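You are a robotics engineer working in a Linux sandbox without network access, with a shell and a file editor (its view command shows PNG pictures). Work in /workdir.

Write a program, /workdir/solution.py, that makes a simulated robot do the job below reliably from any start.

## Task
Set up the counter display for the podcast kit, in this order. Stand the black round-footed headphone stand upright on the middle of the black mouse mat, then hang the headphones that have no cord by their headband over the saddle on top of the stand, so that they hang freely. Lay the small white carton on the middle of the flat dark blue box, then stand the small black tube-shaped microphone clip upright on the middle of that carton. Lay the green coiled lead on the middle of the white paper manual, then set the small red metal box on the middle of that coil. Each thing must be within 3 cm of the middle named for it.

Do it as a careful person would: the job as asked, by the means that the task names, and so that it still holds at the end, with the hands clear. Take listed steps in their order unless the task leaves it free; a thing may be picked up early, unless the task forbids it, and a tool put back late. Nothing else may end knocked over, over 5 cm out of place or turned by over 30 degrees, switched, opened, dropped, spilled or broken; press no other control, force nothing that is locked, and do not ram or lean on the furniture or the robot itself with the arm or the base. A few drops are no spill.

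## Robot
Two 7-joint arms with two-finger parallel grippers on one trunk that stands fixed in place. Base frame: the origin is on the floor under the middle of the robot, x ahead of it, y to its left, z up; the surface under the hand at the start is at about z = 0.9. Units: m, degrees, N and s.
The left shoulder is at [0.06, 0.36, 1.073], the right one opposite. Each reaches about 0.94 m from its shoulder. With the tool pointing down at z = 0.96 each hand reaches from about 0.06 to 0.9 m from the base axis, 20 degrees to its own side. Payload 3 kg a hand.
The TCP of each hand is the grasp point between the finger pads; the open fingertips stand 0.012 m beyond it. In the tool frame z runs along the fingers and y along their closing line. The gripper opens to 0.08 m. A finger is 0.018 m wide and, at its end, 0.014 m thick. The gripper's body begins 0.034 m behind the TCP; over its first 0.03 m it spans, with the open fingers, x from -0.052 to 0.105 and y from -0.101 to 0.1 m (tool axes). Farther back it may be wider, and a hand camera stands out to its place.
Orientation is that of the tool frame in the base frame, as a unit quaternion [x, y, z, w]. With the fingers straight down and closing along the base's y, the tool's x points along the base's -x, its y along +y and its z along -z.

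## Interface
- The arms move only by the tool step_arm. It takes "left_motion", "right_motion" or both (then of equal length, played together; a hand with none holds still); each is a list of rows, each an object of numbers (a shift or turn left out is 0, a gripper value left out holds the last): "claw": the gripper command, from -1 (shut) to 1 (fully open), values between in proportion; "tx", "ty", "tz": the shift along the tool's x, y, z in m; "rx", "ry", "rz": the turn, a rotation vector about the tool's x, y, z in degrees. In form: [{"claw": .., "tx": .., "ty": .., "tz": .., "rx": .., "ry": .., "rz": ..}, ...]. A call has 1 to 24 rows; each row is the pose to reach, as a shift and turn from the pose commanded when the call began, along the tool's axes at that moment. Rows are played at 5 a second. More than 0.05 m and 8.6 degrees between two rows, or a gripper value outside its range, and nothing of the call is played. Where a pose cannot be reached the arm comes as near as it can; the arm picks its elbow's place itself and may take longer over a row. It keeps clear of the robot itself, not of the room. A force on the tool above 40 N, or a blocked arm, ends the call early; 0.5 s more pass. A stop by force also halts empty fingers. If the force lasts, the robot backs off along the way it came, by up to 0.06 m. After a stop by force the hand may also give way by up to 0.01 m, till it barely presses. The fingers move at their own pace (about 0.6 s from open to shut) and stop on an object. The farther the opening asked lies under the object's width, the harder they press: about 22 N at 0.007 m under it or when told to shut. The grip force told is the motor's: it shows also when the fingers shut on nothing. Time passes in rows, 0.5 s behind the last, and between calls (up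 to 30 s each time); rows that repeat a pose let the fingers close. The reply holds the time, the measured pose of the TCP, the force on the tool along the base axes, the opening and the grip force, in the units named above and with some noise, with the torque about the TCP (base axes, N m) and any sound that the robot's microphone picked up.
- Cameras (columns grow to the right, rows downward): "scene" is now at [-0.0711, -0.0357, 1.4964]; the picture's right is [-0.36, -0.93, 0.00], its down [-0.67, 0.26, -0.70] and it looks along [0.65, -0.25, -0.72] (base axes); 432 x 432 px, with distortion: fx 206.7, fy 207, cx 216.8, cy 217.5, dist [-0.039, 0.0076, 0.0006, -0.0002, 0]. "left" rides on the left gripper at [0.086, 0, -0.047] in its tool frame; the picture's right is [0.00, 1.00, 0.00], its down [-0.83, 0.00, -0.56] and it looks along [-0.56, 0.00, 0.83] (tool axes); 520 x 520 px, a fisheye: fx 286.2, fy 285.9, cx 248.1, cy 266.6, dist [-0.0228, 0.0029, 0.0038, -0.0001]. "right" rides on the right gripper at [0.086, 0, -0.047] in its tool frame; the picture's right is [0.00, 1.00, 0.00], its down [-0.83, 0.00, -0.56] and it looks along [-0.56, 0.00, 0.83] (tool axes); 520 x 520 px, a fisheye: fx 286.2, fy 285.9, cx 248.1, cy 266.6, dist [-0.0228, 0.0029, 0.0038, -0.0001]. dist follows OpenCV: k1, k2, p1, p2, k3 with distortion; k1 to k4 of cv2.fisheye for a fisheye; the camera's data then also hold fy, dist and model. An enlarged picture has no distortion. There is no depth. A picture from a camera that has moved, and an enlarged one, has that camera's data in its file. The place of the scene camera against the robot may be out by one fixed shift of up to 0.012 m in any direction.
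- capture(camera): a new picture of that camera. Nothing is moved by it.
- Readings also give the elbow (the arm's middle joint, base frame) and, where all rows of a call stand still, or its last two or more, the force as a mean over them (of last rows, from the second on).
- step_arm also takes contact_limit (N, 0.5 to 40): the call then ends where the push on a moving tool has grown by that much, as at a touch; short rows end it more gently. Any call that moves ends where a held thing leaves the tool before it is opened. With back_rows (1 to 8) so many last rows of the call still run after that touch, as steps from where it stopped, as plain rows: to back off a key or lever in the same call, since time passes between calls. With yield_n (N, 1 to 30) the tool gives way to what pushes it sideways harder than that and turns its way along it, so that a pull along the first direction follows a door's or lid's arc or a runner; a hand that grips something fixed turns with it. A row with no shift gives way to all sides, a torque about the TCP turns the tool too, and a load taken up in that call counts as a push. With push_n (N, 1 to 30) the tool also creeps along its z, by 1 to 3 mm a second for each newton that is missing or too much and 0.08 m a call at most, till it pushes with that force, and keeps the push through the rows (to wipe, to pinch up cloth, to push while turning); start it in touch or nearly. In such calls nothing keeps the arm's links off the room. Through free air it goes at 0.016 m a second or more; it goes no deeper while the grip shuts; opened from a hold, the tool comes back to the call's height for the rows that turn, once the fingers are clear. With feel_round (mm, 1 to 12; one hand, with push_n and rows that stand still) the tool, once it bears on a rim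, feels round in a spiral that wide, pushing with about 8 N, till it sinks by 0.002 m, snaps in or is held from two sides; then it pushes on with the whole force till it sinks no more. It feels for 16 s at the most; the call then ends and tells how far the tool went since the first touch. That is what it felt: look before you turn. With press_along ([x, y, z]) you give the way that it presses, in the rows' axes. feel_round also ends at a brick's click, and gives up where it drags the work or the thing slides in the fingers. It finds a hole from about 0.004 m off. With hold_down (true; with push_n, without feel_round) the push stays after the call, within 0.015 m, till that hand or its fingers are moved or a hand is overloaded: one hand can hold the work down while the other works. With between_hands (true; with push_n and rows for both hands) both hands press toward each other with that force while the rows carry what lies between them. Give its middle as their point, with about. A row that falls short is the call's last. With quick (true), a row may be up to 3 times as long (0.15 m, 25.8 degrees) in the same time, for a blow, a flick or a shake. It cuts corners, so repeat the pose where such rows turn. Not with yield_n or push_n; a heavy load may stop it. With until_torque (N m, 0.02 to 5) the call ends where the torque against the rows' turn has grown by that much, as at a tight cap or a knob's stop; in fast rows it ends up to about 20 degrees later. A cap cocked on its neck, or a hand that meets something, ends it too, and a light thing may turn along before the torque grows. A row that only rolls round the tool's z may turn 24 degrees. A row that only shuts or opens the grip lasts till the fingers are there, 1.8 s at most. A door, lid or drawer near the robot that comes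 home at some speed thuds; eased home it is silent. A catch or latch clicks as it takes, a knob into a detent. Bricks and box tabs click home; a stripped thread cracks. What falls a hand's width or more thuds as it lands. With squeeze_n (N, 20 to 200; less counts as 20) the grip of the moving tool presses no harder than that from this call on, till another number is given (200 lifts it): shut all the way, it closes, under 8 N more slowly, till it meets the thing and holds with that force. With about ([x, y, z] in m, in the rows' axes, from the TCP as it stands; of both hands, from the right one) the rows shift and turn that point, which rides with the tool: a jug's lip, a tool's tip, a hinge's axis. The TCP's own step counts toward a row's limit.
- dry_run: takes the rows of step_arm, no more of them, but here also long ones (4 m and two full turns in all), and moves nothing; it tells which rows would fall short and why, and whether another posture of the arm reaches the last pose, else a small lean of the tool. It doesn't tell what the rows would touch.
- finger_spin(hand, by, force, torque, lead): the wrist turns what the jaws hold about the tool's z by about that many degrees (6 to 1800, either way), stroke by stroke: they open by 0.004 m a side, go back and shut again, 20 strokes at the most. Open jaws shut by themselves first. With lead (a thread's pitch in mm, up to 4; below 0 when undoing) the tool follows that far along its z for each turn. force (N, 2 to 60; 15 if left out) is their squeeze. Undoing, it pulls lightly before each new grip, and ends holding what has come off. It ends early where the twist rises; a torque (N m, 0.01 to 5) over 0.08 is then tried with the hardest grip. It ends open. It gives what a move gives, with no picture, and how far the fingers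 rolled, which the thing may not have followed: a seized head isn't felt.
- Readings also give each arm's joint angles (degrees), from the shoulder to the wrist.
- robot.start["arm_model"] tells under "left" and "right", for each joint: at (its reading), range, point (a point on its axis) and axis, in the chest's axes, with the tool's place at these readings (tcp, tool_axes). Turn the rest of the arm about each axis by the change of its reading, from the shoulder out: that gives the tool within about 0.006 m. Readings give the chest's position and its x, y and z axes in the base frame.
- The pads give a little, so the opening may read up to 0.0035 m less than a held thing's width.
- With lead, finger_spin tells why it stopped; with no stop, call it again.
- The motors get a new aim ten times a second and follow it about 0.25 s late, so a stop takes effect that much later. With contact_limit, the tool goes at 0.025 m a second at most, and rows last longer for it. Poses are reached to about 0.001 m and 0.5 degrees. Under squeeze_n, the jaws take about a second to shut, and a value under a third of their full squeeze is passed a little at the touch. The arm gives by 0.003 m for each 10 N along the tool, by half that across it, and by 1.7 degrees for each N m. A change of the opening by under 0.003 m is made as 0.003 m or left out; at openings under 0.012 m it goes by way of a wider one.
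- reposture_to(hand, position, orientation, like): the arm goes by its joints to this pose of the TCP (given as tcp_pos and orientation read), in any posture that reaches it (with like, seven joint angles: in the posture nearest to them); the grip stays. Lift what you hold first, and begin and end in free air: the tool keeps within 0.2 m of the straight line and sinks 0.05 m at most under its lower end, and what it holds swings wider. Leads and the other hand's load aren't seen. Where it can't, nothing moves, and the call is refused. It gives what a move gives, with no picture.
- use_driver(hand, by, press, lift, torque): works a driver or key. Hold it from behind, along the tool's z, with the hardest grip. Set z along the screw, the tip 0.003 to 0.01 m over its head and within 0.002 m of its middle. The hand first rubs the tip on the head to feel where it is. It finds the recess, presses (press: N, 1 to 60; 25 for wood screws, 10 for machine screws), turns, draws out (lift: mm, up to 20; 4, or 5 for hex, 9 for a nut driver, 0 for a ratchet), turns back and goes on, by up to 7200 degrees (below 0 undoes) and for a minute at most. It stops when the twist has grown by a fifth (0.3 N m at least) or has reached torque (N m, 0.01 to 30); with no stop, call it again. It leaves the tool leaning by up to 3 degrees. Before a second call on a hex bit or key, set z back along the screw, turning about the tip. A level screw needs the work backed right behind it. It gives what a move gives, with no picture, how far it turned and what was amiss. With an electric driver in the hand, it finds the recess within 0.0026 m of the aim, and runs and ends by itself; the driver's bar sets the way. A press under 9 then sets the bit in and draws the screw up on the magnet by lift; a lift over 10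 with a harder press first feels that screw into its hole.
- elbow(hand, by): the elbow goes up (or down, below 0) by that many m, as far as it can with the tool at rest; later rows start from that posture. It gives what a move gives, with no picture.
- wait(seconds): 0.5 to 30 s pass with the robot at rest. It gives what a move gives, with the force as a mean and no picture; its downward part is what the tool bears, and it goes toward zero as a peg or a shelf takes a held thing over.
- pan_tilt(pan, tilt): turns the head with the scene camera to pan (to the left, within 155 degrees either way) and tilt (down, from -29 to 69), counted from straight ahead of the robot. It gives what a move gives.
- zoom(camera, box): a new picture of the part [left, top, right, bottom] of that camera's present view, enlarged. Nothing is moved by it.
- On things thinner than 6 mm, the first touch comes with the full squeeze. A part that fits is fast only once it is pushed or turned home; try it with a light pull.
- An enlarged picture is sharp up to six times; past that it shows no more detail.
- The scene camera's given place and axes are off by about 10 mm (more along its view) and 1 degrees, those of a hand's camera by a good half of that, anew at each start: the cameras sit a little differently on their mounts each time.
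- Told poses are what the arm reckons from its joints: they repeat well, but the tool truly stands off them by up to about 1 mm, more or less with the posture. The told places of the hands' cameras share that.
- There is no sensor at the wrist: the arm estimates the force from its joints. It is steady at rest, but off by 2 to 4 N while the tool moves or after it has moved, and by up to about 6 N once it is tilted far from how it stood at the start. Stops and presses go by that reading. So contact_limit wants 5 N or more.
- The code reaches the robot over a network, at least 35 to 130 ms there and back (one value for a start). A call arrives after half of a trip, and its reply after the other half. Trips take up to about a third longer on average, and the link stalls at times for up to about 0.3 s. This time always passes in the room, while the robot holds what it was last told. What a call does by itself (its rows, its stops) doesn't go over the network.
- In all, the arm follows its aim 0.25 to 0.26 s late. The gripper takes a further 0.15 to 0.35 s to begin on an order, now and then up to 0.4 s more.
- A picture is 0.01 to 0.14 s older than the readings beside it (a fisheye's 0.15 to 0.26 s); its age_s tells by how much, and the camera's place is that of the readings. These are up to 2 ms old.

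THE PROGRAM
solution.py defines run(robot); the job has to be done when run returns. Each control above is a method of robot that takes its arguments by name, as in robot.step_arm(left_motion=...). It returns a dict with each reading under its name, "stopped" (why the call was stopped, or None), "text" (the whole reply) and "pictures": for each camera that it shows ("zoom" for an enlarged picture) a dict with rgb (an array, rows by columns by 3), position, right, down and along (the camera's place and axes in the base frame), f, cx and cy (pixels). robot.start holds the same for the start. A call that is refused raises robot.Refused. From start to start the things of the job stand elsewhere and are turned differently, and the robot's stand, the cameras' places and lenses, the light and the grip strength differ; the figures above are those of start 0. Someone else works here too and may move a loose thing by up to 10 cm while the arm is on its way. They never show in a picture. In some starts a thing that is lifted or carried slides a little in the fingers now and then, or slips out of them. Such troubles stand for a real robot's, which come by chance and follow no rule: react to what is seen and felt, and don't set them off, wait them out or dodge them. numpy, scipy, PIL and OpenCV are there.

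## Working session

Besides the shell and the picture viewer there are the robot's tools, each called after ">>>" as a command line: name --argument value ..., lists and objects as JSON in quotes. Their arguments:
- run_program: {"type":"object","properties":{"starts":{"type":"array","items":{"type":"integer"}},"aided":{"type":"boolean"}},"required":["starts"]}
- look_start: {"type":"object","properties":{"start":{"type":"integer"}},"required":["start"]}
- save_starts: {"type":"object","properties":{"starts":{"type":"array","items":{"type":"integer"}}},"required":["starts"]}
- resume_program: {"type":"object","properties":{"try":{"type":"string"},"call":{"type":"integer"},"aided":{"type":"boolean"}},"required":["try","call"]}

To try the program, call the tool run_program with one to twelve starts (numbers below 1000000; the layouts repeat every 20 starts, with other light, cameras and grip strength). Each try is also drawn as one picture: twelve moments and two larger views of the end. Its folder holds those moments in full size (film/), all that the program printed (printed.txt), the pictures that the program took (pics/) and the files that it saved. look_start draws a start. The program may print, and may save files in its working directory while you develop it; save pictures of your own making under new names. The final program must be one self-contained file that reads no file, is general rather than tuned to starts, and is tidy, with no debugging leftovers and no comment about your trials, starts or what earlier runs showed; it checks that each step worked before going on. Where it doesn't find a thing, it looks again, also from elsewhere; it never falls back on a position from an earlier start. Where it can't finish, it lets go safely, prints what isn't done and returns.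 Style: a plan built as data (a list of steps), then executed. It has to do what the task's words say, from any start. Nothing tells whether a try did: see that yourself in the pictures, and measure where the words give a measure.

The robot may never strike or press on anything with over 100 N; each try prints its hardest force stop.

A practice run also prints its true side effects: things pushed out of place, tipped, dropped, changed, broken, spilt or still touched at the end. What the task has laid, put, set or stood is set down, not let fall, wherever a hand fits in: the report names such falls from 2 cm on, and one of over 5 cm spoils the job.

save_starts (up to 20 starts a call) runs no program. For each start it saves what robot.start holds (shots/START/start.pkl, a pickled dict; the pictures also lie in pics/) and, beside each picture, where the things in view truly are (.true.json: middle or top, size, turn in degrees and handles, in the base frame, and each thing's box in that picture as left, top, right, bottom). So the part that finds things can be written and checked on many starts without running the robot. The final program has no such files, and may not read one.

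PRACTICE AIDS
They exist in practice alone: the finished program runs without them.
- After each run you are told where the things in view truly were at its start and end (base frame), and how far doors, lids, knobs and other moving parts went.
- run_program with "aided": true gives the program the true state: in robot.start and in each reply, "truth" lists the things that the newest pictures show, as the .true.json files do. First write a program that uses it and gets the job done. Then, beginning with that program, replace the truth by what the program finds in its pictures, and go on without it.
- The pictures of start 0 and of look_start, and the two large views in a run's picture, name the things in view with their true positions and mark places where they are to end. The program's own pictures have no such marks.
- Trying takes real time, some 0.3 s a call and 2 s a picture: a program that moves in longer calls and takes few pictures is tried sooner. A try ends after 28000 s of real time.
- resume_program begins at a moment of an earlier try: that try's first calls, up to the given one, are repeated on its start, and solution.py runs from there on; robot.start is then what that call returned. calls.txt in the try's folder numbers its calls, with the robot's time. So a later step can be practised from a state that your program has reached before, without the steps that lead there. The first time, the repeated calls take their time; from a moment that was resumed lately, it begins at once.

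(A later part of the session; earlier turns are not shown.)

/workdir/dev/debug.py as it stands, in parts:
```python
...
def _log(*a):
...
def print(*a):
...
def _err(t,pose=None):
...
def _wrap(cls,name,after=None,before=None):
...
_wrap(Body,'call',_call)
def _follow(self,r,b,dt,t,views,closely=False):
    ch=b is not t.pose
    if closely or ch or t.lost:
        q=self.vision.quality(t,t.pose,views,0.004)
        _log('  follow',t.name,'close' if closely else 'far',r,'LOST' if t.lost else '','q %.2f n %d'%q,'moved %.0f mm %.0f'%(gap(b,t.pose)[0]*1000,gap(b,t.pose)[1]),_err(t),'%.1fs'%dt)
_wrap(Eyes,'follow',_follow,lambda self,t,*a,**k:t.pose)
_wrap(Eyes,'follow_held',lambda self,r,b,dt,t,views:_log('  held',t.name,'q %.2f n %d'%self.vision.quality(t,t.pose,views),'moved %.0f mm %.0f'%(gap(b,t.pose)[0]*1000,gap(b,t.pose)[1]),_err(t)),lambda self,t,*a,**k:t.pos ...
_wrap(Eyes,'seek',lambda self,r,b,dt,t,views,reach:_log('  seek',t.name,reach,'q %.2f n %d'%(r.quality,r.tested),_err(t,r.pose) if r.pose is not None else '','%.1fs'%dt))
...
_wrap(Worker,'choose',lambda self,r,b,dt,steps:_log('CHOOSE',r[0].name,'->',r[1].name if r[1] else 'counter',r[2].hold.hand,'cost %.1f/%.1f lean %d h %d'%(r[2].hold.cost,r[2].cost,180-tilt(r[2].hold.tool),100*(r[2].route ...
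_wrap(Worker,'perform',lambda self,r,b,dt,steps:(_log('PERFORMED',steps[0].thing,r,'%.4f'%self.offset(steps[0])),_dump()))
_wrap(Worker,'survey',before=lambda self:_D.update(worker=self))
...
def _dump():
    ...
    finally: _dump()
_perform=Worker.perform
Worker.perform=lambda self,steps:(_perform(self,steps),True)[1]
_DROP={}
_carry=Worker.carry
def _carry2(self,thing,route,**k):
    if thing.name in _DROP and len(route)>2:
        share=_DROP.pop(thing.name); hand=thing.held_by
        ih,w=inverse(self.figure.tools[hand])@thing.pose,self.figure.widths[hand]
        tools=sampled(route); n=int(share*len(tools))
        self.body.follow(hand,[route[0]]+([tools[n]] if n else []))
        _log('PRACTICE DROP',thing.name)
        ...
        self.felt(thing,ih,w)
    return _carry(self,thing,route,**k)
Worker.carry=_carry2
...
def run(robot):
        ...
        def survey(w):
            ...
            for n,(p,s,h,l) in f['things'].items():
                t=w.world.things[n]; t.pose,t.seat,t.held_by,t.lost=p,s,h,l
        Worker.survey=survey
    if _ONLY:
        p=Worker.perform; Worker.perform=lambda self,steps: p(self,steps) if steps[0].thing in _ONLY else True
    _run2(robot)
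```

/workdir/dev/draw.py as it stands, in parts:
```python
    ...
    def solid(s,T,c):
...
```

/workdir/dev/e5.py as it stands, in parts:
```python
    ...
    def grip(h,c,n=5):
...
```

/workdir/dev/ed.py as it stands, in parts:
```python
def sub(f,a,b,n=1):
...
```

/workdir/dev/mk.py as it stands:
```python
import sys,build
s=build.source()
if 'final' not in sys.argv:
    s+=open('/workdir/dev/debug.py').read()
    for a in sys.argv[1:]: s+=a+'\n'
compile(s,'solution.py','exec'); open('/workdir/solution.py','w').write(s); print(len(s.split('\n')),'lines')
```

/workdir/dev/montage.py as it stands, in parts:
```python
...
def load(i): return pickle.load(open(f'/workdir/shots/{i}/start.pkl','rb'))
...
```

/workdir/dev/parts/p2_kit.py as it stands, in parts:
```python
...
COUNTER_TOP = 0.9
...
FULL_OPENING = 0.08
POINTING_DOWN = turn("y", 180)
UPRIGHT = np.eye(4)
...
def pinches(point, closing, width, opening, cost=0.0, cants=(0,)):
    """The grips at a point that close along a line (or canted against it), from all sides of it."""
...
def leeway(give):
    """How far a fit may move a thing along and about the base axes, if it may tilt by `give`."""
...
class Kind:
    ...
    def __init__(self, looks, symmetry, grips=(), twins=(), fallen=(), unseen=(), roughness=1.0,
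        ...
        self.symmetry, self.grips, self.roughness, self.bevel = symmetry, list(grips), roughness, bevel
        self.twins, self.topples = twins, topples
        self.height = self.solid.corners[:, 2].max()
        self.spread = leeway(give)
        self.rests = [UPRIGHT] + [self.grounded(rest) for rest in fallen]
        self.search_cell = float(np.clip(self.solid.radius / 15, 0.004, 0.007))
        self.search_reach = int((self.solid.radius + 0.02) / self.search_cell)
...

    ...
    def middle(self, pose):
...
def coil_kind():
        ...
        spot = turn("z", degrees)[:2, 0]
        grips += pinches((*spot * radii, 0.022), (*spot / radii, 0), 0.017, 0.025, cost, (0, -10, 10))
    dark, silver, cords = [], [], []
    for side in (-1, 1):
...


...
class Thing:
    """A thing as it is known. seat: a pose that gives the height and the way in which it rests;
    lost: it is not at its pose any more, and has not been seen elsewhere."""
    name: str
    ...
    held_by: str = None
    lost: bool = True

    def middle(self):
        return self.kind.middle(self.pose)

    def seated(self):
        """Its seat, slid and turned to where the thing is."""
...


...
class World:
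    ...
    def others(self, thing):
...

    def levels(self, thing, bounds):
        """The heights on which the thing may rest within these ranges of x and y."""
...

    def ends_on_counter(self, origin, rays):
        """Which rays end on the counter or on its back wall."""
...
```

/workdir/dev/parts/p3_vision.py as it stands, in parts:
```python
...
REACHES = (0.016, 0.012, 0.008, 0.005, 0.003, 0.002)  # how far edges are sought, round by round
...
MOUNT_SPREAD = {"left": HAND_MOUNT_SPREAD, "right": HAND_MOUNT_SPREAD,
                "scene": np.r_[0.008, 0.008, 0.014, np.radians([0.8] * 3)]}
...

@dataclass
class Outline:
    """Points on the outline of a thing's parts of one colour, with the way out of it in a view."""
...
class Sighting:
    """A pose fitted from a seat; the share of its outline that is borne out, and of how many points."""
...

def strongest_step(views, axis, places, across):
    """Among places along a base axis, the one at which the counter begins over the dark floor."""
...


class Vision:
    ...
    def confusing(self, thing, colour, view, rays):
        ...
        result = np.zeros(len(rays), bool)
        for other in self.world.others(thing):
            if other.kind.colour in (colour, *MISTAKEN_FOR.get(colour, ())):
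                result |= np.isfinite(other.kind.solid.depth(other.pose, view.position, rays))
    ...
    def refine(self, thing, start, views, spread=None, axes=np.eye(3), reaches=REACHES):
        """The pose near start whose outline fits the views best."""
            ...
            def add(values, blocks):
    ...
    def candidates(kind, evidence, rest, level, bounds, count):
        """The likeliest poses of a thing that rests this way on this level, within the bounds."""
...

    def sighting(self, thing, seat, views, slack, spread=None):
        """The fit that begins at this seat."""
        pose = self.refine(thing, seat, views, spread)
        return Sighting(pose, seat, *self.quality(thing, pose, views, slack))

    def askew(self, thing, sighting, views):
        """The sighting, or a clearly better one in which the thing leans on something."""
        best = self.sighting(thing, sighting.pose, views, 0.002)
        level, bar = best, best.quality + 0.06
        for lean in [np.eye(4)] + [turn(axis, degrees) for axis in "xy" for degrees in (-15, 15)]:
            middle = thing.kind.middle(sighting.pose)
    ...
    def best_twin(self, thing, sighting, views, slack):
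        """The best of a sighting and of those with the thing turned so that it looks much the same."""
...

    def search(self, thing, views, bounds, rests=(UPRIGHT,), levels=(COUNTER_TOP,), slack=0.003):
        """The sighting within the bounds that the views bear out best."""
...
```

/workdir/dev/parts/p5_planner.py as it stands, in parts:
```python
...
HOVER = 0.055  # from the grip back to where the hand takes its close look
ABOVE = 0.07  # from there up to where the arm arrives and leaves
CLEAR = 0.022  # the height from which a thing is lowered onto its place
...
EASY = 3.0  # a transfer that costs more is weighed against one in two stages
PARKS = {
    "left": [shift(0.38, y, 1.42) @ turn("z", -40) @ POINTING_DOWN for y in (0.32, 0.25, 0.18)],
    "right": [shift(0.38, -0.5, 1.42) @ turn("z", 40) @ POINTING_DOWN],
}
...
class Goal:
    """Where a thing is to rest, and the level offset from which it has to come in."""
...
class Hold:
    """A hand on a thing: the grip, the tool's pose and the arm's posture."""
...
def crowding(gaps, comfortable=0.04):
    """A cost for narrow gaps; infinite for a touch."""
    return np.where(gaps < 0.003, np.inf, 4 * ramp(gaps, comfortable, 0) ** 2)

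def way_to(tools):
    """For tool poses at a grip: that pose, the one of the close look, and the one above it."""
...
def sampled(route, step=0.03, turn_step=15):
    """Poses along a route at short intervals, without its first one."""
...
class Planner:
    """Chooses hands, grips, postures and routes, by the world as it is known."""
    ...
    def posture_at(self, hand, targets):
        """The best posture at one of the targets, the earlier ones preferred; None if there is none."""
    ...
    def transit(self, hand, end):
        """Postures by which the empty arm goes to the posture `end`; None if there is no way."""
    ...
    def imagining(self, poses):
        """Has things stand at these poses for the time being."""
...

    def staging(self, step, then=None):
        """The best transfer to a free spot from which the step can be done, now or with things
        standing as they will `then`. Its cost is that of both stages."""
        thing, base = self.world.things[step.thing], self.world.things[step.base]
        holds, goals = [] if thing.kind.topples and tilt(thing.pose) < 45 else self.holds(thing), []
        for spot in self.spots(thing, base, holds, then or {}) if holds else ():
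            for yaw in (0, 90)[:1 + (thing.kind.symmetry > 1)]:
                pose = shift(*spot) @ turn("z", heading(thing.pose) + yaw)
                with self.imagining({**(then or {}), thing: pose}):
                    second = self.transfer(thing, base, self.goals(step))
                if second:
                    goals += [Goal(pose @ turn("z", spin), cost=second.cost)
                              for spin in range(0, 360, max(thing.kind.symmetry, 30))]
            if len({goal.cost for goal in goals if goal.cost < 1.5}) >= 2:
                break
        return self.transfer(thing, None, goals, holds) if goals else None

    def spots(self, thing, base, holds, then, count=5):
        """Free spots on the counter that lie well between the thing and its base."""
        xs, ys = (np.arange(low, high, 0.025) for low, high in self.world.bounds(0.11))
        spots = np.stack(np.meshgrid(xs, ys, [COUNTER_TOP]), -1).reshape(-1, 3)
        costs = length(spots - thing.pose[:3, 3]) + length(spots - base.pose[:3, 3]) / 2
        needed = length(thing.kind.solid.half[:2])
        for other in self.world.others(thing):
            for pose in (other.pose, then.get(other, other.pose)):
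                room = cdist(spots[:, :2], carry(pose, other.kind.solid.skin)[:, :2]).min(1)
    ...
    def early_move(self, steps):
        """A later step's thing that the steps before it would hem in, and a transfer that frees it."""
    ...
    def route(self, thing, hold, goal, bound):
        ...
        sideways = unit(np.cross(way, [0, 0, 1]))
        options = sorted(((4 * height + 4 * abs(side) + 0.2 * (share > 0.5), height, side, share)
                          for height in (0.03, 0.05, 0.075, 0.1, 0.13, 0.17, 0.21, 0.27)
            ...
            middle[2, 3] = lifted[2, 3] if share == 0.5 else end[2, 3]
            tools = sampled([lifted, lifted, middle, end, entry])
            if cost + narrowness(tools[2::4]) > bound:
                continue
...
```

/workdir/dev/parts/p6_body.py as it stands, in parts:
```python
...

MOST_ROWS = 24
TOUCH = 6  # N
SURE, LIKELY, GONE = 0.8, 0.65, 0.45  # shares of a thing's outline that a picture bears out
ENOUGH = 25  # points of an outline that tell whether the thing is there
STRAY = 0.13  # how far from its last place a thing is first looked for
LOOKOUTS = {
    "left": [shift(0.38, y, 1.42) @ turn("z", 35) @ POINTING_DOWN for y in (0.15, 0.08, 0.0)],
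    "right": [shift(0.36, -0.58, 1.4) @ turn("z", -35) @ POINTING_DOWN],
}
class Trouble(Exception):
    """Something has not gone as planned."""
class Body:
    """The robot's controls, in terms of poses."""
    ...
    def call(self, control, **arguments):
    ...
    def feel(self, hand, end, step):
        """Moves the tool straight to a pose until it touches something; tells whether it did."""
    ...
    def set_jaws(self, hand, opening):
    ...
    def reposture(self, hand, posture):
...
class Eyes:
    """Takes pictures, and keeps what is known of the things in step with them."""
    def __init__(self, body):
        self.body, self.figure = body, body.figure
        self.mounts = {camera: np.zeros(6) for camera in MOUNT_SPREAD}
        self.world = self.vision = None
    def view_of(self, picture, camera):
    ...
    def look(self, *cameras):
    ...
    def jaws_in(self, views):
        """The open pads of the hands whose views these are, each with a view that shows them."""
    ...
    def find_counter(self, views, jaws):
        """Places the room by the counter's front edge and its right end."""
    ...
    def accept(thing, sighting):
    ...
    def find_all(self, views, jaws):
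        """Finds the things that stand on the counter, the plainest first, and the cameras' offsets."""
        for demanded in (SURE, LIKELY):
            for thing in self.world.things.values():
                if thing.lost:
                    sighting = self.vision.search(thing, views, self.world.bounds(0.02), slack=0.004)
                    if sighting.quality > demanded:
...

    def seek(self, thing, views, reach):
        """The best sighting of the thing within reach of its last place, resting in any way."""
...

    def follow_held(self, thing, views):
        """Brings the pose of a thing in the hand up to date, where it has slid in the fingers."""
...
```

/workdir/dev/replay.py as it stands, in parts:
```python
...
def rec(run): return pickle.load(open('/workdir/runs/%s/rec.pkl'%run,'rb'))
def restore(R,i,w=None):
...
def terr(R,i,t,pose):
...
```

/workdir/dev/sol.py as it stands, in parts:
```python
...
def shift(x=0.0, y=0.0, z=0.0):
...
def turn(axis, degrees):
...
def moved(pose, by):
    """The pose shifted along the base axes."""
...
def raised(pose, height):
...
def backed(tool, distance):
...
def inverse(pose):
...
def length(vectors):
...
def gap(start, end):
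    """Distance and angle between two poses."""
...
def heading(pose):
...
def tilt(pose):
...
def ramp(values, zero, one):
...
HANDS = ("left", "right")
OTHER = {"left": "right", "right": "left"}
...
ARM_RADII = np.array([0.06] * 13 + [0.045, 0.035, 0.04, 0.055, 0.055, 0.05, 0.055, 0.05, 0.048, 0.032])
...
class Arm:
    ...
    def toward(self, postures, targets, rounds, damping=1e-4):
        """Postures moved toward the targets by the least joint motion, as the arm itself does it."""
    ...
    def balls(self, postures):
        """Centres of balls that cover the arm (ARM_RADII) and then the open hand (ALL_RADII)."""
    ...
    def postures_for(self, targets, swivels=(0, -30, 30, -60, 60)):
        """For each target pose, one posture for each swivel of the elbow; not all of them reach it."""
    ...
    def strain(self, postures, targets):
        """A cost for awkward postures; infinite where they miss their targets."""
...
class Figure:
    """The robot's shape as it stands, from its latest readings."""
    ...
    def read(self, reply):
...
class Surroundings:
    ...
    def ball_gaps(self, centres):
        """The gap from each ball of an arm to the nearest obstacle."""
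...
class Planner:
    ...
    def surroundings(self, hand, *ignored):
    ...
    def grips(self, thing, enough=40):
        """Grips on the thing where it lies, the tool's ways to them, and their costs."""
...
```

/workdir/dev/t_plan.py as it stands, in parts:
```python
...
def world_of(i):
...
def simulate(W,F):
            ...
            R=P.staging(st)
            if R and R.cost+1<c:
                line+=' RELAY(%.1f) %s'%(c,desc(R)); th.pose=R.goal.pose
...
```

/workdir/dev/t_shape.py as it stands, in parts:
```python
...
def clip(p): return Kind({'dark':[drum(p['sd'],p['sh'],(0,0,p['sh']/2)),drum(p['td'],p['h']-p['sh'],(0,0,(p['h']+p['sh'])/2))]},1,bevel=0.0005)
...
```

```bash
cd /workdir/dev; cp -r parts parts_v1; python - <<'E'
from ed import sub
import re
# ---- kit
sub('p2_kit.py','''        grips += pinches((*spot * radii, 0.022), (*spot / radii, 0), 0.017, 0.025, cost, (0, -10, 10))
''','''        for opening, extra in ((0.034, 0), (0.026, 0.5)):
            grips += pinches((*spot * radii, 0.022), (*spot / radii, 0), 0.017, opening, cost + extra,
                             (0, -10, 10))
''')
sub('p2_kit.py','''    lost: it is not at its pose any more, and has not been seen elsewhere."""''','''    lost: it is not at its pose any more, and has not been seen elsewhere; alarms: how often it
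    was doubted at this place; misses: how often it was searched for in vain."""''')
sub('p2_kit.py','''    lost: bool = True

''','''    lost: bool = True
    alarms: int = 0
    misses: int = 0

''')
s=open('parts/p2_kit.py').read()
a=s.index('    def levels('); b=s.index('    def ends_on_counter')
s=s[:a]+'''    def floors(self, thing, bounds):
        """The tops on which the thing may rest within these ranges of x and y: heights and ranges."""
        floors = [(COUNTER_TOP, bounds)]
        for other in self.others(thing):
            corners = carry(other.pose, other.kind.solid.corners)
            shared = np.c_[np.maximum(corners.min(0)[:2], bounds[:, 0]),
                           np.minimum(corners.max(0)[:2], bounds[:, 1])]
            bears = other.kind.height < 0.065 and other.kind.solid.radius > 0.8 * thing.kind.solid.half[0]
            if bears and not other.held_by and (np.diff(shared) > 0.01).all():
                floors.append((corners[:, 2].max(), shared))
        return floors

'''+s[b:]
open('parts/p2_kit.py','w').write(s)
# ---- vision
sub('p3_vision.py','''    def sighting(self, thing, seat, views, slack, spread=None):
        """The fit that begins at this seat."""
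        pose = self.refine(thing, seat, views, spread)
''','''    def sighting(self, thing, seat, views, slack, spread=None, reaches=REACHES):
        """The fit that begins at this seat."""
        pose = self.refine(thing, seat, views, spread, reaches=reaches)
''')
s=open('parts/p3_vision.py').read()
a=s.index('    def search(')
s=s[:a]+'''    def search(self, thing, views, floors, rests=(UPRIGHT,), slack=0.003):
        """The sighting on one of the floors that the views bear out best."""
        evidence = [(view, self.evidence(thing, view)) for view in views]
        guesses = sorted((guess for rest in rests for level, bounds in floors for guess in
                          self.candidates(thing.kind, evidence, rest, level, bounds, 4)),
                         key=lambda guess: -guess[0])
        sightings = [self.sighting(thing, guess, views, slack)
                     for score, guess in guesses[:4 + 2 * len(rests) * len(floors)]
                     if score > 0.6 * guesses[0][0]]
        return max(sightings, key=lambda sighting: sighting.quality, default=UNSEEN)
'''
s=s.replace('''def strongest_step(''','''UNSEEN = Sighting(None, None, 0, 0)


def strongest_step(''')
s=s.replace('''        level, bar = best, best.quality + 0.06
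''','''        level, bar = best, best.quality + 0.04
''')
open('parts/p3_vision.py','w').write(s)
# ---- eyes
sub('p6_body.py','''self.vision.search(thing, views, self.world.bounds(0.02), slack=0.004)''','''self.vision.search(thing, views, counter, slack=0.004)''')
sub('p6_body.py','''        for demanded in (SURE, LIKELY):
''','''        counter = [(COUNTER_TOP, self.world.bounds(0.02))]
        for demanded in (SURE, LIKELY):
''')
sub('p6_body.py','''SURE, LIKELY, GONE = 0.8, 0.65, 0.45  # shares of a thing's outline that a picture bears out''','''PLAIN, SURE, LIKELY, GONE = 0.9, 0.8, 0.65, 0.45  # shares of an outline that pictures bear out''')
sub('p6_body.py','''STRAY = 0.13  # how far from its last place a thing is first looked for
''','''STRAY = (0.25, 2.0)  # how far from its last place a thing is looked for, first and then
''')
s=open('parts/p6_body.py').read()
a=s.index('    def seek('); b=s.index('    def follow_held(')
s=s[:a]+'''    def refit(self, thing, views):
        """The best fit of a resting thing at or just beside its known place."""
        seat, spread = thing.seated(), leeway(0.3)
        best = self.vision.sighting(thing, seat, views, 0.003, spread, REACHES[3:])
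        if best.quality < PLAIN:
            wider = self.vision.sighting(thing, seat, views, 0.003, spread)
            if wider.quality > best.quality + 0.06:
                return wider
        return best

    def seek(self, thing, views, reach):
        """The best sighting of the thing within reach of its last place, resting in any way."""
        bounds = self.world.bounds()
        if thing.pose is not None:
            around = thing.middle()[:2, None] + [-reach, reach]
            bounds = np.clip(around, bounds[:, :1], bounds[:, 1:])
        sighting = self.vision.search(thing, views, self.world.floors(thing, bounds), thing.kind.rests)
        if sighting.quality > GONE:
            sighting = self.vision.best_twin(thing, sighting, views, 0.003)
        if 0.3 < sighting.quality < 0.95:
            sighting = self.vision.askew(thing, sighting, views)
        return sighting

    def locate(self, thing, views):
        """Puts a lost thing where the views show it best; tells how well they do."""
        best = UNSEEN if thing.pose is None else self.refit(thing, views)
        bar = max(best.quality + 0.04, LIKELY)
        for reach in STRAY:
            elsewhere = self.seek(thing, views, reach)
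            if elsewhere.quality > max(bar, best.quality):
                best = elsewhere
            if best.quality > SURE:
                break
        if best.quality > LIKELY:
            if thing.pose is not None and gap(best.pose, thing.pose)[0] > 0.01:
                thing.alarms = 0
            self.accept(thing, best)
        return best.quality

    @staticmethod
    def judge(thing, quality, demanded):
        """Marks a thing as lost if it shows too poorly; each false alarm makes that less strict."""
        if quality < demanded - 0.12 * thing.alarms:
            thing.lost, thing.alarms = True, thing.alarms + 1

    def follow(self, thing, views, demanded):
        """Brings a resting thing's pose up to date, or marks it as lost."""
        sighting = self.refit(thing, views)
        if sighting.tested > ENOUGH:
            if sighting.quality > LIKELY:
                self.accept(thing, sighting)
            self.judge(thing, sighting.quality, demanded)

    def check_others(self, thing, views):
        """Raises Trouble if one of the other things, being well in view, has left its place."""
        for other in self.world.others(thing):
            quality, tested = self.vision.quality(other, other.pose, views, 0.006)
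            if tested > max(ENOUGH, other.kind.solid.radius / 0.0015):
                self.judge(other, quality, GONE)
                if other.lost:
                    raise Trouble(f"{other.name} not where it was")

'''+s[b:]
open('parts/p6_body.py','w').write(s)
# ---- planner
sub('p5_planner.py','''    return np.where(gaps < 0.003, np.inf, 4 * ramp(gaps, comfortable, 0) ** 2)''','''    return np.where(gaps < 0.003, np.inf, 4 * ramp(gaps, comfortable, 0) ** 2 + 2 * ramp(gaps, 0.009, 0.003))''')
sub('p5_planner.py','''@dataclass
class Step:''','''@dataclass(frozen=True)
class Step:''')
s=open('parts/p5_planner.py').read()
a=s.index('    def staging('); b=s.index('        for other in self.world.others(thing):\n            for pose in (other.pose, then')
s=s[:a]+'''    def staging(self, step, then=None):
        """The best transfer to a free spot from which the step can be done, now or with things
        standing as they will `then`. Its cost is that of both stages."""
        thing, base = self.world.things[step.thing], self.world.things[step.base]
        holds, goals, rest = self.holds(thing), [], thing.kind.steady
        spins = range(0, 360, max(thing.kind.symmetry, 30)) if rest is UPRIGHT else [0]
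        yaws = heading(thing.pose) + thing.kind.yaws(rest, 90)[:2 if rest is UPRIGHT else 4]
        for spot in self.spots(thing, base, holds, then or {}) if holds else ():
            for yaw in yaws:
                pose = shift(*spot) @ turn("z", yaw) @ rest
                with self.imagining({**(then or {}), thing: pose}):
                    second = self.transfer(thing, base, self.goals(step))
                if second:
                    goals += [Goal(pose @ turn("z", spin), cost=second.cost) for spin in spins]
            if len({goal.cost for goal in goals if goal.cost < 1.5}) >= 2:
                break
        return self.transfer(thing, None, goals, holds) if goals else None

    def spots(self, thing, base, holds, then, count=5):
        """Free spots on the counter that lie well between the thing and its base."""
        xs, ys = (np.arange(low, high, 0.025) for low, high in self.world.bounds(0.11))
        spots = np.stack(np.meshgrid(xs, ys, [COUNTER_TOP]), -1).reshape(-1, 3)
        costs = length(spots - thing.pose[:3, 3]) + length(spots - base.pose[:3, 3]) / 2
        needed = length(carry(thing.kind.steady, thing.kind.solid.corners)[:, :2]).max()
'''+s[b:]
s=s.replace('''(4 * height + 4 * abs(side)''','''(7 * height + 4 * abs(side)''')
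s=s.replace('''            tools = sampled([lifted, lifted, middle, end, entry])
''','''            nearest_edge = min(self.world.front + 0.15, thing.middle()[0], (entry @ in_hand)[0, 3])
            cost += 20 * max(nearest_edge - thing.kind.middle(middle @ in_hand)[0], 0)
            tools = sampled([lifted, lifted, middle, end, entry])
''')
open('parts/p5_planner.py','w').write(s)
sub('p2_kit.py','''        self.twins, self.topples = twins, topples
''','''        self.twins = twins
''')
sub('p2_kit.py','''        self.search_cell = float''','''        self.steady = self.rests[-1] if topples else UPRIGHT
        self.search_cell = float''')
E
cat > parts/p7_worker.py <<'E'
# ------------------------------------------------------------------------------------------------
# Doing the work
# ------------------------------------------------------------------------------------------------

TRIES = 9  # transfers begun for one step, at the most
CENTRED = 0.015  # a thing that is farther from its place is set down anew
ALLOWED = 0.027  # the same for one that bears another, or that has had all its tries
OVERSHOOT = 0.012  # how far below its expected place a thing is lowered in search of a touch


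class Worker:
    """Carries out steps, and checks each of them."""

    def __init__(self, robot):
        self.body = Body(robot)
        self.figure, self.eyes = self.body.figure, Eyes(self.body)
        self.world = self.planner = None

    # Looking about

    def survey(self):
        """Finds the counter and the things, from where the hands start and from further places."""
        eyes = self.eyes
        views = [eyes.view_of(self.body.robot.start["pictures"][camera], camera) for camera in CAMERAS]
        jaws = eyes.jaws_in(views)

        def add_view(hand):
            views.extend(eyes.look(hand))
            jaws.extend(eyes.jaws_in(views[-1:]))

        with contextlib.suppress(Trouble):
            self.body.follow("right", LOOKOUTS["right"])
        add_view("right")
        eyes.find_counter(views, jaws)
        self.world, self.planner = eyes.world, Planner(eyes.world, self.figure)
        for hand, places in (("right", PARKS), ("left", LOOKOUTS), ("left", PARKS)):
            with contextlib.suppress(Trouble):
                self.go(hand, self.planner.posture_at(hand, places[hand]))
                add_view(hand)
        views.extend(eyes.look("scene"))
        eyes.find_all(views, jaws)
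        self.find_lost(views)

    def review(self):
        """Brings all things up to date by all cameras, with the hands out of the way."""
        self.clear_hands()
        views = self.eyes.look(*CAMERAS)
        for thing in self.world.others(None):
            self.eyes.follow(thing, views, SURE)
        self.find_lost(views)

    def find_lost(self, views):
        """Looks for the lost things in these views, and for the unclear ones from further places."""
        lost = [thing for thing in self.world.things.values() if thing.lost]
        unclear = [thing for thing in lost if self.eyes.locate(thing, views) < PLAIN]
        for thing in unclear:
            thing.lost, more = True, list(views)
            for hand, lookouts in self.lookouts_for(thing) if thing.misses < 2 else ():
                with contextlib.suppress(Trouble):
                    self.park(OTHER[hand])
                    self.go(hand, self.planner.posture_at(hand, lookouts))
                    more += self.eyes.look(hand)
                if self.eyes.locate(thing, more) > LIKELY:
                    break
            else:
                thing.misses += 1

    def lookouts_for(self, thing):
        """Hands, each with poses to look from: at the thing's last place, then all over the counter."""
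        places = [(self.world.front + 0.33, y) for y in (-0.65, -0.3, 0.1, 0.45)]
        if thing.pose is not None:
            places.insert(0, thing.middle()[:2])
        return [("left" if y > -0.1 else "right",
                 [shift(x, y, z) @ turn("z", yaw) @ shift(-0.1) @ POINTING_DOWN
                  for z in (1.22, 1.32) for yaw in (0, -40, 40)]) for x, y in places]

    # Moving an empty arm

    def go(self, hand, posture):
        way = None if posture is None else self.planner.transit(hand, posture)
        if way is None:
            raise Trouble(f"the {hand} arm has no clear way")
        for stop in way:
            self.body.reposture(hand, stop)

    def park(self, hand):
        """Takes an arm out of the way; where that fails, once more from a little higher up."""
        park = self.planner.parks[hand]
        if np.abs(self.figure.postures[hand] - park).max() > np.radians(15):
            try:
                self.go(hand, park)
            except Trouble:
                self.body.follow(hand, [raised(self.figure.tools[hand], ABOVE)])
                self.go(hand, park)

    def clear_hands(self):
        for hand in HANDS:
            with contextlib.suppress(Trouble):
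                self.park(hand)

    # Working through the plan

    def offset(self, step):
        """How far the step's thing is from its place; infinite if it does not rest on its base."""
        thing, base = self.world.things[step.thing], self.world.things[step.base]
        if thing.lost or base.lost or thing.held_by:
            return np.inf
        place = inverse(base.pose) @ thing.pose
        rests = tilt(place) < 15 and abs(place[2, 3] - step.height) < 0.01 and tilt(base.pose) < 15
        return length(place[:2, 3]) if rests else np.inf

    def pending(self, plan, tries):
        """The steps that are still to be done and can be, in their order."""
        steps, unfit = [], {name for name, thing in self.world.things.items() if thing.lost}
        for step in plan:
            bears = any(later.base == step.thing and np.isfinite(self.offset(later)) for later in plan)
            if self.offset(step) < (ALLOWED if bears or tries[step] >= TRIES else CENTRED):
                continue
            if bears or tries[step] >= TRIES or unfit & {step.thing, step.base}:
                unfit.add(step.thing)
            else:
                steps.append(step)
        return steps

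    def execute(self, plan):
        """Makes one transfer after another, each followed by a review, until nothing is pending."""
        tries = dict.fromkeys(plan, 0)
        while steps := self.pending(plan, tries):
            tries[steps[0]] += 1
            try:
                self.transfer(*self.choose(steps))
            except Trouble as trouble:
                print(f"{steps[0].words}: {trouble}")
            self.review()

    def choose(self, steps):
        """The next thing to move, its base (None for the counter) and the transfer."""
        step = steps[0]
        thing, base = self.world.things[step.thing], self.world.things[step.base]
        early = self.planner.early_move(steps)
        if early:
            return early[0], None, early[1]
        goals = self.planner.goals(step, steps[1:])
        direct = self.planner.transfer(thing, base, goals)
        cost = direct.cost - goals[0].cost if direct else np.inf
        staged = self.planner.staging(step) if cost > EASY else None
        if staged and staged.cost + (1 if thing.kind.steady is UPRIGHT else 3) < cost:
            return thing, None, staged
        if direct is None:
            raise Trouble(f"no way to move the {thing.name}")
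        return thing, base, direct

    def transfer(self, thing, base, transfer):
        """Takes a thing and sets it down on its base; puts it back where that cannot be done."""
        hold, planned = transfer.hold, transfer.goal
        anchor = np.eye(4) if base is None else inverse(base.pose)

        def goal():
            change = anchor if base is None else base.pose @ anchor
            return Goal(change @ planned.pose, change[:3, :3] @ planned.entry)

        self.approach(thing, hold)
        origin = thing.pose
        self.take(thing, hold)
        try:
            self.deliver(thing, base, transfer, goal)
            self.release(thing, hold.grip.opening, goal().pose)
        finally:
            if thing.held_by:
                self.put_back(thing, hold.grip, origin)

    # Taking

    def aim(self, thing, hold, demanded):
        """The tool's pose at the grip, by a close look at the thing; and the view taken."""
        views = self.eyes.look(hold.hand)
        self.eyes.follow(thing, views, demanded)
        tool = min((thing.pose @ turn("z", spin) @ hold.grip.tool
                    for spin in range(0, 360, thing.kind.symmetry)), key=lambda tool: gap(tool, hold.tool)[1])
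        distance, angle = gap(tool, hold.tool)
        if thing.lost or distance > 0.015 or angle > 12:
            raise Trouble(f"{thing.name} not where it was")
        return tool, views

    def approach(self, thing, hold):
        """Brings the open hand round the thing, correcting its aim by each look on the way."""
        hand, arm = hold.hand, self.figure.arms[hold.hand]
        self.park(OTHER[hand])
        posture = hold.posture
        for tool in way_to(hold.tool)[1:]:
            posture = arm.toward(posture, tool, 4)
        self.go(hand, posture)
        tool, views = self.aim(thing, hold, LIKELY)
        self.eyes.check_others(thing, views)
        try:
            self.body.follow(hand, [backed(tool, HOVER)], hold.grip.opening)
            tool, _ = self.aim(thing, hold, LIKELY)
            self.body.follow(hand, [backed(tool, HOVER - 0.012)])
            if self.body.feel(hand, tool, 0.005):
                if gap(self.figure.tools[hand], tool)[0] > 0.006:
                    shun(hold.grip, thing.kind)
                    raise Trouble(f"the fingers met something on their way to the {thing.name}")
                self.body.follow(hand, [backed(self.figure.tools[hand], 0.002)])
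            distance, angle = gap(self.aim(thing, hold, GONE)[0], self.figure.tools[hand])
            if distance > 0.01 or angle > 10:
                raise Trouble(f"{thing.name} not between the fingers")
        except Trouble:
            self.body.follow(hand, way_to(tool)[1:])
            raise

    def take(self, thing, hold):
        hand = hold.hand
        self.body.set_jaws(hand, 0)
        tool = self.figure.tools[hand]
        if abs(self.figure.widths[hand] - hold.grip.width) > 0.006:
            shun(hold.grip, thing.kind)
            self.body.set_jaws(hand, hold.grip.opening)
            self.body.follow(hand, way_to(tool)[1:])
            raise Trouble(f"the fingers did not close on the {thing.name} as they should")
        nominals = [inverse(hold.grip.tool) @ turn("z", spin) for spin in range(0, 360, thing.kind.symmetry)]
        nominal = min(nominals, key=lambda in_hand: gap(tool @ in_hand, thing.pose)[1])
        slid = (inverse(tool) @ thing.pose - nominal)[:3, 3] * [1, 0, 1]
        thing.held_by, thing.pose = hand, tool @ moved(nominal, slid)

    # Carrying and setting down

    @contextlib.contextmanager
    def holding(self, thing):
        """Has a held thing go with the hand, and checks by the fingers that it is still held."""
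        hand = thing.held_by
        in_hand, width = inverse(self.figure.tools[hand]) @ thing.pose, self.figure.widths[hand]
        try:
            yield hand
        except Trouble:
            self.body.call("wait", seconds=1)
            raise
        finally:
            thing.pose = self.figure.tools[hand] @ in_hand
            if abs(self.figure.widths[hand] - width) > min(0.007, width / 2):
                self.let_go(thing)
                raise Trouble(f"{thing.name} slipped in the fingers")

    def carry(self, thing, route, step=0.03):
        with self.holding(thing) as hand:
            self.body.follow(hand, route, step=step)

    def route_to(self, thing, grip, goal):
        hand = thing.held_by
        hold = Hold(hand, grip, self.figure.tools[hand], self.figure.postures[hand])
        return self.planner.route(thing, hold, goal, 30)[0]

    def tool_for(self, thing, pose):
        """The tool's pose that brings the held thing to this pose."""
        return pose @ inverse(thing.pose) @ self.figure.tools[thing.held_by]

    def watch(self, thing, base):
        """Looks whether the held thing has slid, and whether its base is still in its place."""
        views = self.eyes.look(thing.held_by)
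        self.eyes.follow_held(thing, views)
        if base:
            self.eyes.follow(base, views, LIKELY)
            if base.lost:
                self.eyes.locate(base, self.eyes.look(*CAMERAS))
            if base.lost:
                raise Trouble(f"{base.name} not where it was")

    def deliver(self, thing, base, transfer, goal):
        """Carries the held thing to its goal and lowers it until it rests there."""
        spare_route = transfer.route
        for _ in range(4):
            aimed = goal()
            route, spare_route = self.route_to(thing, transfer.hold.grip, aimed) or spare_route, None
            if route is None:
                raise Trouble(f"no clear way for the {thing.name}")
            self.carry(thing, route)
            self.watch(thing, base)
            if aimed.entry.any() and gap(goal().pose, aimed.pose)[0] < 0.015:
                over = self.tool_for(thing, raised(goal().pose, CLEAR))
                self.carry(thing, [moved(over, goal().entry), over], step=0.015)
                self.watch(thing, base)
            if gap(goal().pose, aimed.pose)[0] < 0.015 and self.lower(thing, goal().pose):
                return
        raise Trouble(f"{thing.name} not coming to rest on the place meant")

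    def lower(self, thing, pose):
        """Lowers the held thing until it touches; tells whether that was at the height of the pose."""
        self.carry(thing, [self.tool_for(thing, raised(pose, CLEAR - 0.006))])
        with self.holding(thing) as hand:
            touched = self.body.feel(hand, self.tool_for(thing, raised(pose, -OVERSHOOT)), 0.002)
        return touched and thing.pose[2, 3] < pose[2, 3] + 0.014

    def release(self, thing, opening, seat):
        """Opens the hand and draws it away from the thing."""
        hand = thing.held_by
        self.body.set_jaws(hand, opening)
        thing.held_by, thing.seat, thing.alarms = None, seat, 0
        thing.pose = thing.seated()
        self.body.follow(hand, way_to(self.figure.tools[hand])[1:], step=0.03)

    def put_back(self, thing, grip, origin):
        """Sets a held thing down where it was taken from, or else where it is."""
        with contextlib.suppress(Trouble):
            route = self.route_to(thing, grip, Goal(raised(origin, 0.02)))
            if route:
                self.carry(thing, route)
        if thing.held_by:
            self.let_go(thing)

    def let_go(self, thing):
        """Sets down whatever the fingers still have of the thing, and draws the hand away."""
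        hand = thing.held_by
        thing.held_by, thing.lost, thing.alarms = None, True, 0
        if self.figure.widths[hand] > 0.003:
            lowest = carry(thing.pose, thing.kind.solid.corners)[:, 2].min()
            self.body.feel(hand, raised(self.figure.tools[hand], COUNTER_TOP - OVERSHOOT - lowest), 0.004)
            self.body.set_jaws(hand, min(self.figure.widths[hand] + 0.02, FULL_OPENING))
        self.body.follow(hand, way_to(self.figure.tools[hand])[1:], step=0.03)
E
cat > parts/p8_plan.py <<'E'
# ------------------------------------------------------------------------------------------------
# The job
# ------------------------------------------------------------------------------------------------

PLAN = [
    Step("stand the headphone stand on the mouse mat", "stand", "mat", height=0.003),
    Step("hang the headphones over the stand's saddle", "headphones", "stand", height=0.022,
         turns=(0, 180), entry=(0, -0.075, 0)),
    Step("lay the carton on the blue box", "carton", "blue box", height=0.05, crosswise=0.6),
    Step("stand the microphone clip on the carton", "clip", "carton", height=0.06),
    Step("lay the coiled lead on the manual", "coil", "manual", height=0.008),
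    Step("set the red box on the coil", "red box", "coil", height=0.028, turns=(25, 155, 205, 335)),
]


def run(robot):
    worker = Worker(robot)
    try:
        worker.survey()
        worker.execute(PLAN)
        worker.clear_hands()
    except Trouble as trouble:
        print("stopped:", trouble)
    for step in PLAN:
        done = worker.world is not None and worker.offset(step) < ALLOWED
        print("done:" if done else "NOT DONE:", step.words)
E
cat >> parts/p5_planner.py <<'E'


def shun(grip, kind):
    """Makes a grip that has failed, and those much like it, dearer."""
    for other in kind.grips:
        distance, angle = gap(other.tool, grip.tool)
        if distance < 0.003 and angle < 20:
            other.cost += 0.7
E
python - <<'E'
from ed import sub
sub('p6_body.py','for camera in MOUNT_SPREAD}','for camera in CAMERAS}')
sub('p6_body.py','MOST_ROWS = 24\n','CAMERAS = (*HANDS, "scene")\nMOST_ROWS = 24\n')
s=open('debug.py').read()
a=s.index('def _follow(self'); b=s.index("_wrap(Eyes,'follow_held'")
s=s[:a]+'''def _follow(self,r,b,dt,t,views,demanded):
    q=self.vision.quality(t,t.pose,views,0.003); d=gap(b,t.pose)
    if len(views)==1 or t.lost or q[0]<0.85 or d[0]>0.004:
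        _log('  follow',t.name,'LOST' if t.lost else '','q %.2f n %d'%q,'moved %.0f mm %.0f'%(d[0]*1000,d[1]),_err(t))
_wrap(Eyes,'follow',_follow,lambda self,t,*a,**k:t.pose)
_wrap(Eyes,'locate',lambda self,r,b,dt,t,views:_log('  LOCATE',t.name,'LOST' if t.lost else '','q %.2f v %d'%(r,len(views)),_err(t),'%.1fs'%dt))
'''+s[b:]
s=s.replace("""_wrap(Worker,'perform',lambda self,r,b,dt,steps:(_log('PERFORMED',steps[0].thing,r,'%.4f'%self.offset(steps[0])),_dump()))""",
"""_wrap(Worker,'review',lambda self,r,b,dt:(_log('REVIEWED',' '.join('%.0f'%(1000*self.offset(s)) for s in PLAN),'%.1fs'%dt),_dump()))""")
s=s.replace("""_perform=Worker.perform
Worker.perform=lambda self,steps:(_perform(self,steps),True)[1]
""","")
a=s.index("        ih,w=inverse(self.figure.tools[hand])"); b=s.index("    return _carry(self")
s=s[:a]+'''        tools=sampled(route); n=min(int(share*len(tools)),len(tools)-1)
        _carry(self,thing,[route[0]]+([route[1]] if share>0.55 else [])+([tools[n]] if n else []))
        with self.holding(thing):
            _log('PRACTICE DROP',thing.name)
            self.body.set_jaws(hand,min(self.figure.widths[hand]+0.02,0.08)); self.body.follow(hand,[raised(self.figure.tools[hand],0.02)]); self.body.set_jaws(hand,0)
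'''+s[b:]
s=s.replace("""        p=Worker.perform; Worker.perform=lambda self,steps: p(self,steps) if steps[0].thing in _ONLY else True""","""        PLAN[:]=[s for s in PLAN if s.thing in _ONLY]""")
s=s.replace("""t.pose,t.seat,t.held_by,t.lost=p,s,h,l
        Worker""","""t.pose,t.seat,t.held_by,t.lost=p,s,h,l
            w.review()
        Worker""")
open('debug.py','w').write(s)
E
python mk.py
cat > t_oth.py <<'E'
from replay import *
import glob
out=[]; sur=[]
for run in sorted(glob.glob('/workdir/runs/014*/rec.pkl')):
    run=run.split('/')[3]; R=rec(run)
    if run=='014_start2': continue
    for i,f in enumerate(R['frames']):
        if i<5 or f['camera']=='scene' or any(t[2] or t[3] for t in f['things'].values()) or f['tools'][f['camera']][2,3]<1.03 or (run=='014_start3' and i>30): continue
        w,v=restore(R,i)
        for t in w.world.others(None):
            q,n=w.eyes.vision.quality(t,t.pose,[v],0.006)
            if n>max(25,t.kind.solid.radius/.0015): out.append((round(q,2),int(n),t.name,run,i,terr(R,i,t,t.pose)))
print(len(out)); [print(o) for o in sorted(out)[:12]]
E
python t_oth.py
```

```text
2087 lines
322
(np.float64(0.05), 150, 'stand', '014_start3', 6, '[0.57  0.198 1.011] y-177 t0 ERR [-16. -68.  -0.] yaw -177.0 tilt 0')
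(np.float64(0.06), 48, 'clip', '014_start8', 23, '[0.434 0.426 0.935] y1 t0 ERR [-15.  20.   0.] yaw -21.0 tilt 0')
(np.float64(0.46), 109, 'stand', '014_start3', 7, '[0.583 0.257 1.011] y-177 t0 ERR [ -7. -24.   0.] yaw -177.0 tilt 0')
(np.float64(0.61), 91, 'manual', '014_start11', 33, '[ 0.493 -0.601  0.909] y61 t2 ERR [-0. -1.  2.] yaw 61.0 tilt 2')
(np.float64(0.63), 99, 'manual', '014_start8', 10, '[ 0.434 -0.666  0.91 ] y47 t2 ERR [-1.  1.  3.] yaw -133.0 tilt 2')
(np.float64(0.68), 89, 'blue box', '014_start6', 43, '[ 0.741 -0.158  0.926] y-5 t0 ERR [-1. -1.  1.] yaw 175.0 tilt 0')
(np.float64(0.76), 122, 'blue box', '014_start11', 32, '[ 0.78  -0.125  0.926] y49 t0 ERR [1. 1. 1.] yaw 50.0 tilt 0')
(np.float64(0.79), 84, 'blue box', '014_start6', 5, '[ 0.743 -0.159  0.923] y-5 t0 ERR [ 1. -2. -2.] yaw 175.0 tilt 0')
(np.float64(0.79), 100, 'blue box', '014_start6', 17, '[ 0.743 -0.159  0.923] y-5 t0 ERR [ 1. -2. -2.] yaw 175.0 tilt 0')
(np.float64(0.8), 106, 'blue box', '014_start3', 19, '[ 0.751 -0.122  0.923] y109 t0 ERR [ 1.  3. -2.] yaw 109.0 tilt 0')
(np.float64(0.8), 114, 'blue box', '014_start3', 25, '[ 0.751 -0.122  0.923] y109 t0 ERR [ 1.  3. -2.] yaw 109.0 tilt 0')
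(np.float64(0.81), 156, 'blue box', '014_start8', 9, '[ 0.78  -0.226  0.924] y4 t0 ERR [ 1.  0. -1.] yaw -176.0 tilt 0')
```

```bash
cd /workdir/dev; sed -i 's/if R and R.cost+1<c:/if R and R.cost+(1 if th.kind.steady is UPRIGHT else 3)<c:/' t_plan.py; (python t_plan.py 0 1 2 3 4 5 6 7 8 9 > /tmp/a.txt 2>&1 & sleep 2; python t_plan.py 10 11 12 13 14 15 16 17 18 19 > /tmp/b.txt 2>&1; wait); cat /tmp/a.txt /tmp/b.txt | sed -E 's/ [0-9]+\+[0-9]+s//g'; python draw.py 16 3
```

```text
0  | stan r 0.0/1.0 l0 h3 | head r 0.0/1.0 l0 h3 | cart r 0.0/0.7 l0 h3 | clip r 0.1/1.3 l0 h3 | coil r 0.0/0.4 l0 h5 | red  r 0.0/1.0 l0 h3
1  | stan l 0.0/0.3 l0 h3 | head r 0.0/0.7 l0 h3 | cart l 0.0/1.3 l0 h3 | clip l 0.2/1.2 l14 h3 | coil r 3.2/4.3 l31 h3 | red  r 0.4/1.4 l0 h3
2  | stan l 0.0/0.4 l0 h3 | head r 0.0/0.8 l0 h3 | cart r 0.0/3.7 l0 h3 | clip r 0.0/3.5 l0 h3 | coil r 0.2/0.4 l0 h3 | red  r 5.8/6.9 l10 h7
3  | stan l 0.0/1.1 l0 h3 | head r 0.0/0.9 l0 h3 | cart l 1.1/7.0 l14 h3 | clip r 0.1/5.3 l14 h3 | coil r 0.0/0.6 l0 h3 | red  r 4.7/5.8 l31 h3
4  | stan l 0.0/0.6 l0 h3 | head r 0.0/0.8 l0 h3 | cart l 0.0/0.9 l0 h3 | clip l 0.0/0.6 l0 h3 | coil r 0.0/1.6 l0 h3 | red  r 0.7/2.2 l30 h3
5  | stan l 0.0/2.8 l0 h3 | head r 0.2/2.8 l14 h3 | cart r 2.9/5.9 l16 h7 | clip r 0.2/2.6 l14 h3 | coil r 0.3/1.0 l0 h5 | red  r 0.0/0.9 l0 h3
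6  | stan l 0.0/0.6 l0 h3 | head r 0.1/0.7 l0 h3 | cart r 0.0/2.3 l0 h7 | clip r 0.1/2.1 l14 h3 | coil r 0.2/0.4 l0 h3 | red  r 1.4/2.4 l14 h3
7  | stan r 0.0/0.6 l0 h3 | head r 0.0/0.7 l0 h3 | cart r 0.0/2.3 l0 h3 | clip r 0.1/3.4 l0 h13 | coil r 0.0/0.2 l0 h3 | red  r 1.5/2.7 l30 h3
8  | stan l 0.0/1.0 l0 h3 | head r 0.0/1.2 l0 h3 | cart r 0.0/1.5 l0 h5 | clip RELAY(3.3) l 0.1/1.2 l14 h3 r 0.1/1.4 l14 h3 | coil r 0.0/0.2 l0 h3 | red  r 0.7/1.8 l14 h3
9  | stan l 0.0/0.5 l0 h3 | head r 0.0/0.8 l0 h3 | cart r 0.3/1.1 l0 h3 | clip r 0.1/0.6 l0 h3 | coil r 0.0/0.2 l0 h3 | red  r 0.1/1.2 l14 h3
10  | stan l 0.0/1.1 l0 h3 | head r 0.0/0.9 l0 h3 | cart l 0.2/1.5 l14 h3 | clip r 0.6/1.4 l30 h3 | coil r 0.0/0.2 l0 h3 | red  r 0.0/1.0 l0 h3
11  | stan l 0.0/0.9 l0 h7 | head l 0.0/0.5 l0 h3 | cart RELAY(inf) l 0.0/2.2 l0 h7 r 0.2/1.7 l14 h3 | clip r 0.1/3.2 l14 h17 | coil r 0.0/0.2 l0 h3 | red  r 0.8/1.8 l0 h3
12  | stan l 0.0/0.9 l0 h3 | head r 0.0/0.8 l0 h3 | cart r 1.3/2.2 l14 h5 | clip l 1.8/2.6 l45 h3 | coil r 0.0/0.3 l0 h3 | red  r 0.0/1.1 l0 h3
13  | stan l 0.0/0.7 l0 h3 | head r 0.0/0.6 l0 h3 | cart l 0.0/1.0 l0 h3 | clip l 0.3/1.1 l14 h3 | coil r 0.0/0.4 l0 h3 | red  r 0.1/1.3 l0 h3
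14  | stan l 0.0/0.4 l0 h3 | head r 0.0/0.7 l0 h3 | cart RELAY(4.9) l 0.1/2.9 l0 h10 r 0.0/1.4 l0 h10 | clip r 0.1/0.7 l14 h3 | coil r 0.0/0.2 l0 h3 | red  r 0.0/1.1 l0 h3
15  | stan l 0.0/0.5 l0 h3 | head l 0.0/0.5 l0 h3 | cart r 1.1/1.7 l14 h3 | clip l 0.6/2.4 l30 h3 | coil r 0.0/0.2 l0 h3 | red  r 0.1/1.3 l0 h3
16  | stan l 0.0/0.9 l0 h3 | head r 0.0/0.8 l0 h3 | cart r 0.0/7.0 l0 h5 | clip r 0.8/7.6 l30 h3 | coil NONE!! | red  r 0.0/0.9 l0 h3
17  | stan EARLY carton l 0.9/2.8 l0 h7 l 0.0/0.5 l0 h3 | head r 0.1/0.8 l0 h3 | cart l 0.1/0.8 l14 h3 | clip r 0.6/1.3 l30 h3 | coil r 0.0/0.2 l0 h3 | red  r 0.0/0.9 l0 h3
18  | stan r 0.0/0.5 l0 h3 | head r 0.1/0.6 l0 h3 | cart r 0.5/1.7 l14 h7 | clip r 0.0/0.5 l0 h3 | coil r 0.3/0.7 l0 h5 | red  r 0.0/1.1 l0 h3
19  | stan r 0.0/0.3 l0 h3 | head r 0.0/0.8 l0 h3 | cart r 0.0/0.9 l0 h7 | clip r 0.1/0.6 l0 h3 | coil r 0.0/0.2 l0 h3 | red  r 0.0/1.0 l0 h3
```

View /workdir/view/a.png

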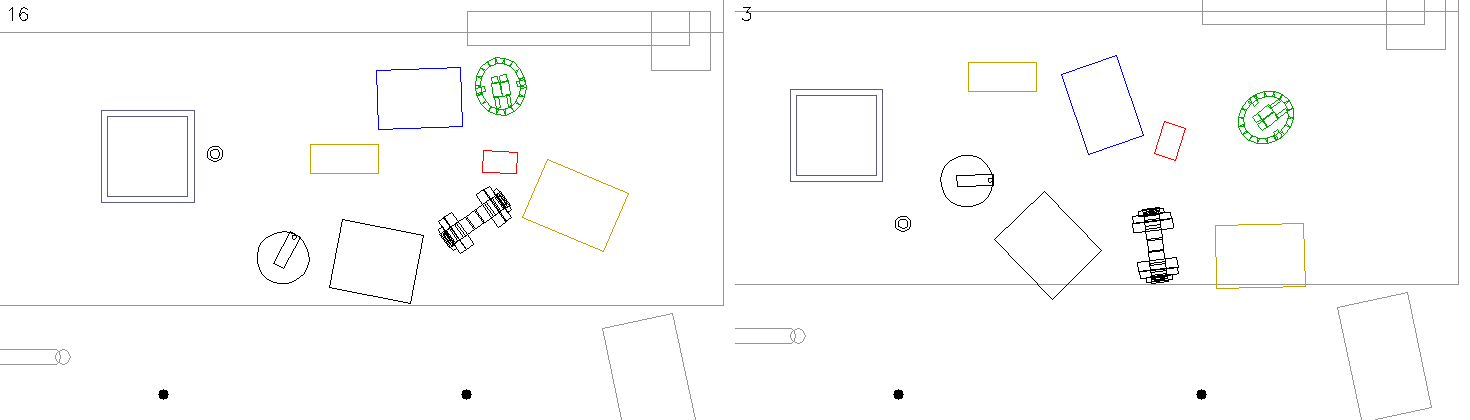

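```bash
cd /workdir/dev; cat > t1.py <<'E'
from t_plan import *
W=world_of(16); F=Figure(load(16)); P=Planner(W,F); t=W.things['coil']; print(t.pose[:3,3],heading(t.pose),W.back)
for stacked in (0,1):
    if stacked:
        for st in PLAN[:4]: W.things[st.thing].pose=P.goals(st)[0].pose
    g,w,c=P.grips(t); print(len(g))
    arm=F.arms['right']; ar=P.surroundings('right',t)
    for i in np.argsort(c)[:8]:
        p=arm.postures_for(w[i,:1])[0]; s=arm.strain(p,w[i,0]); j=s.argmin()
        ps=np.array([arm.toward(p[j],x,5) for x in w[i]])
        gp=ar.ball_gaps(arm.balls(ps))[:,:len(ARM_RADII)]
        print('%.1f'%c[i],g[i].tool[:2,3].round(3),'lean %d'%(180-tilt(w[i,0])),w[i,0,:3,2].round(2),'strain',arm.strain(ps,w[i]).round(1),gp.min(1).round(3),gp.argmin(1), np.degrees(p[j]).round())
    print([round(h.cost,1) for h in P.holds(t)[:5]])
E
python t1.py; ls ../shots/16/pics
```

```text
[ 0.794 -0.442  0.9  ] -80.0 0.922
0
[]
0
[]
000_left.json
000_left.png
000_left.true.json
000_right.json
000_right.png
000_right.true.json
000_scene.json
000_scene.png
000_scene.true.json
```

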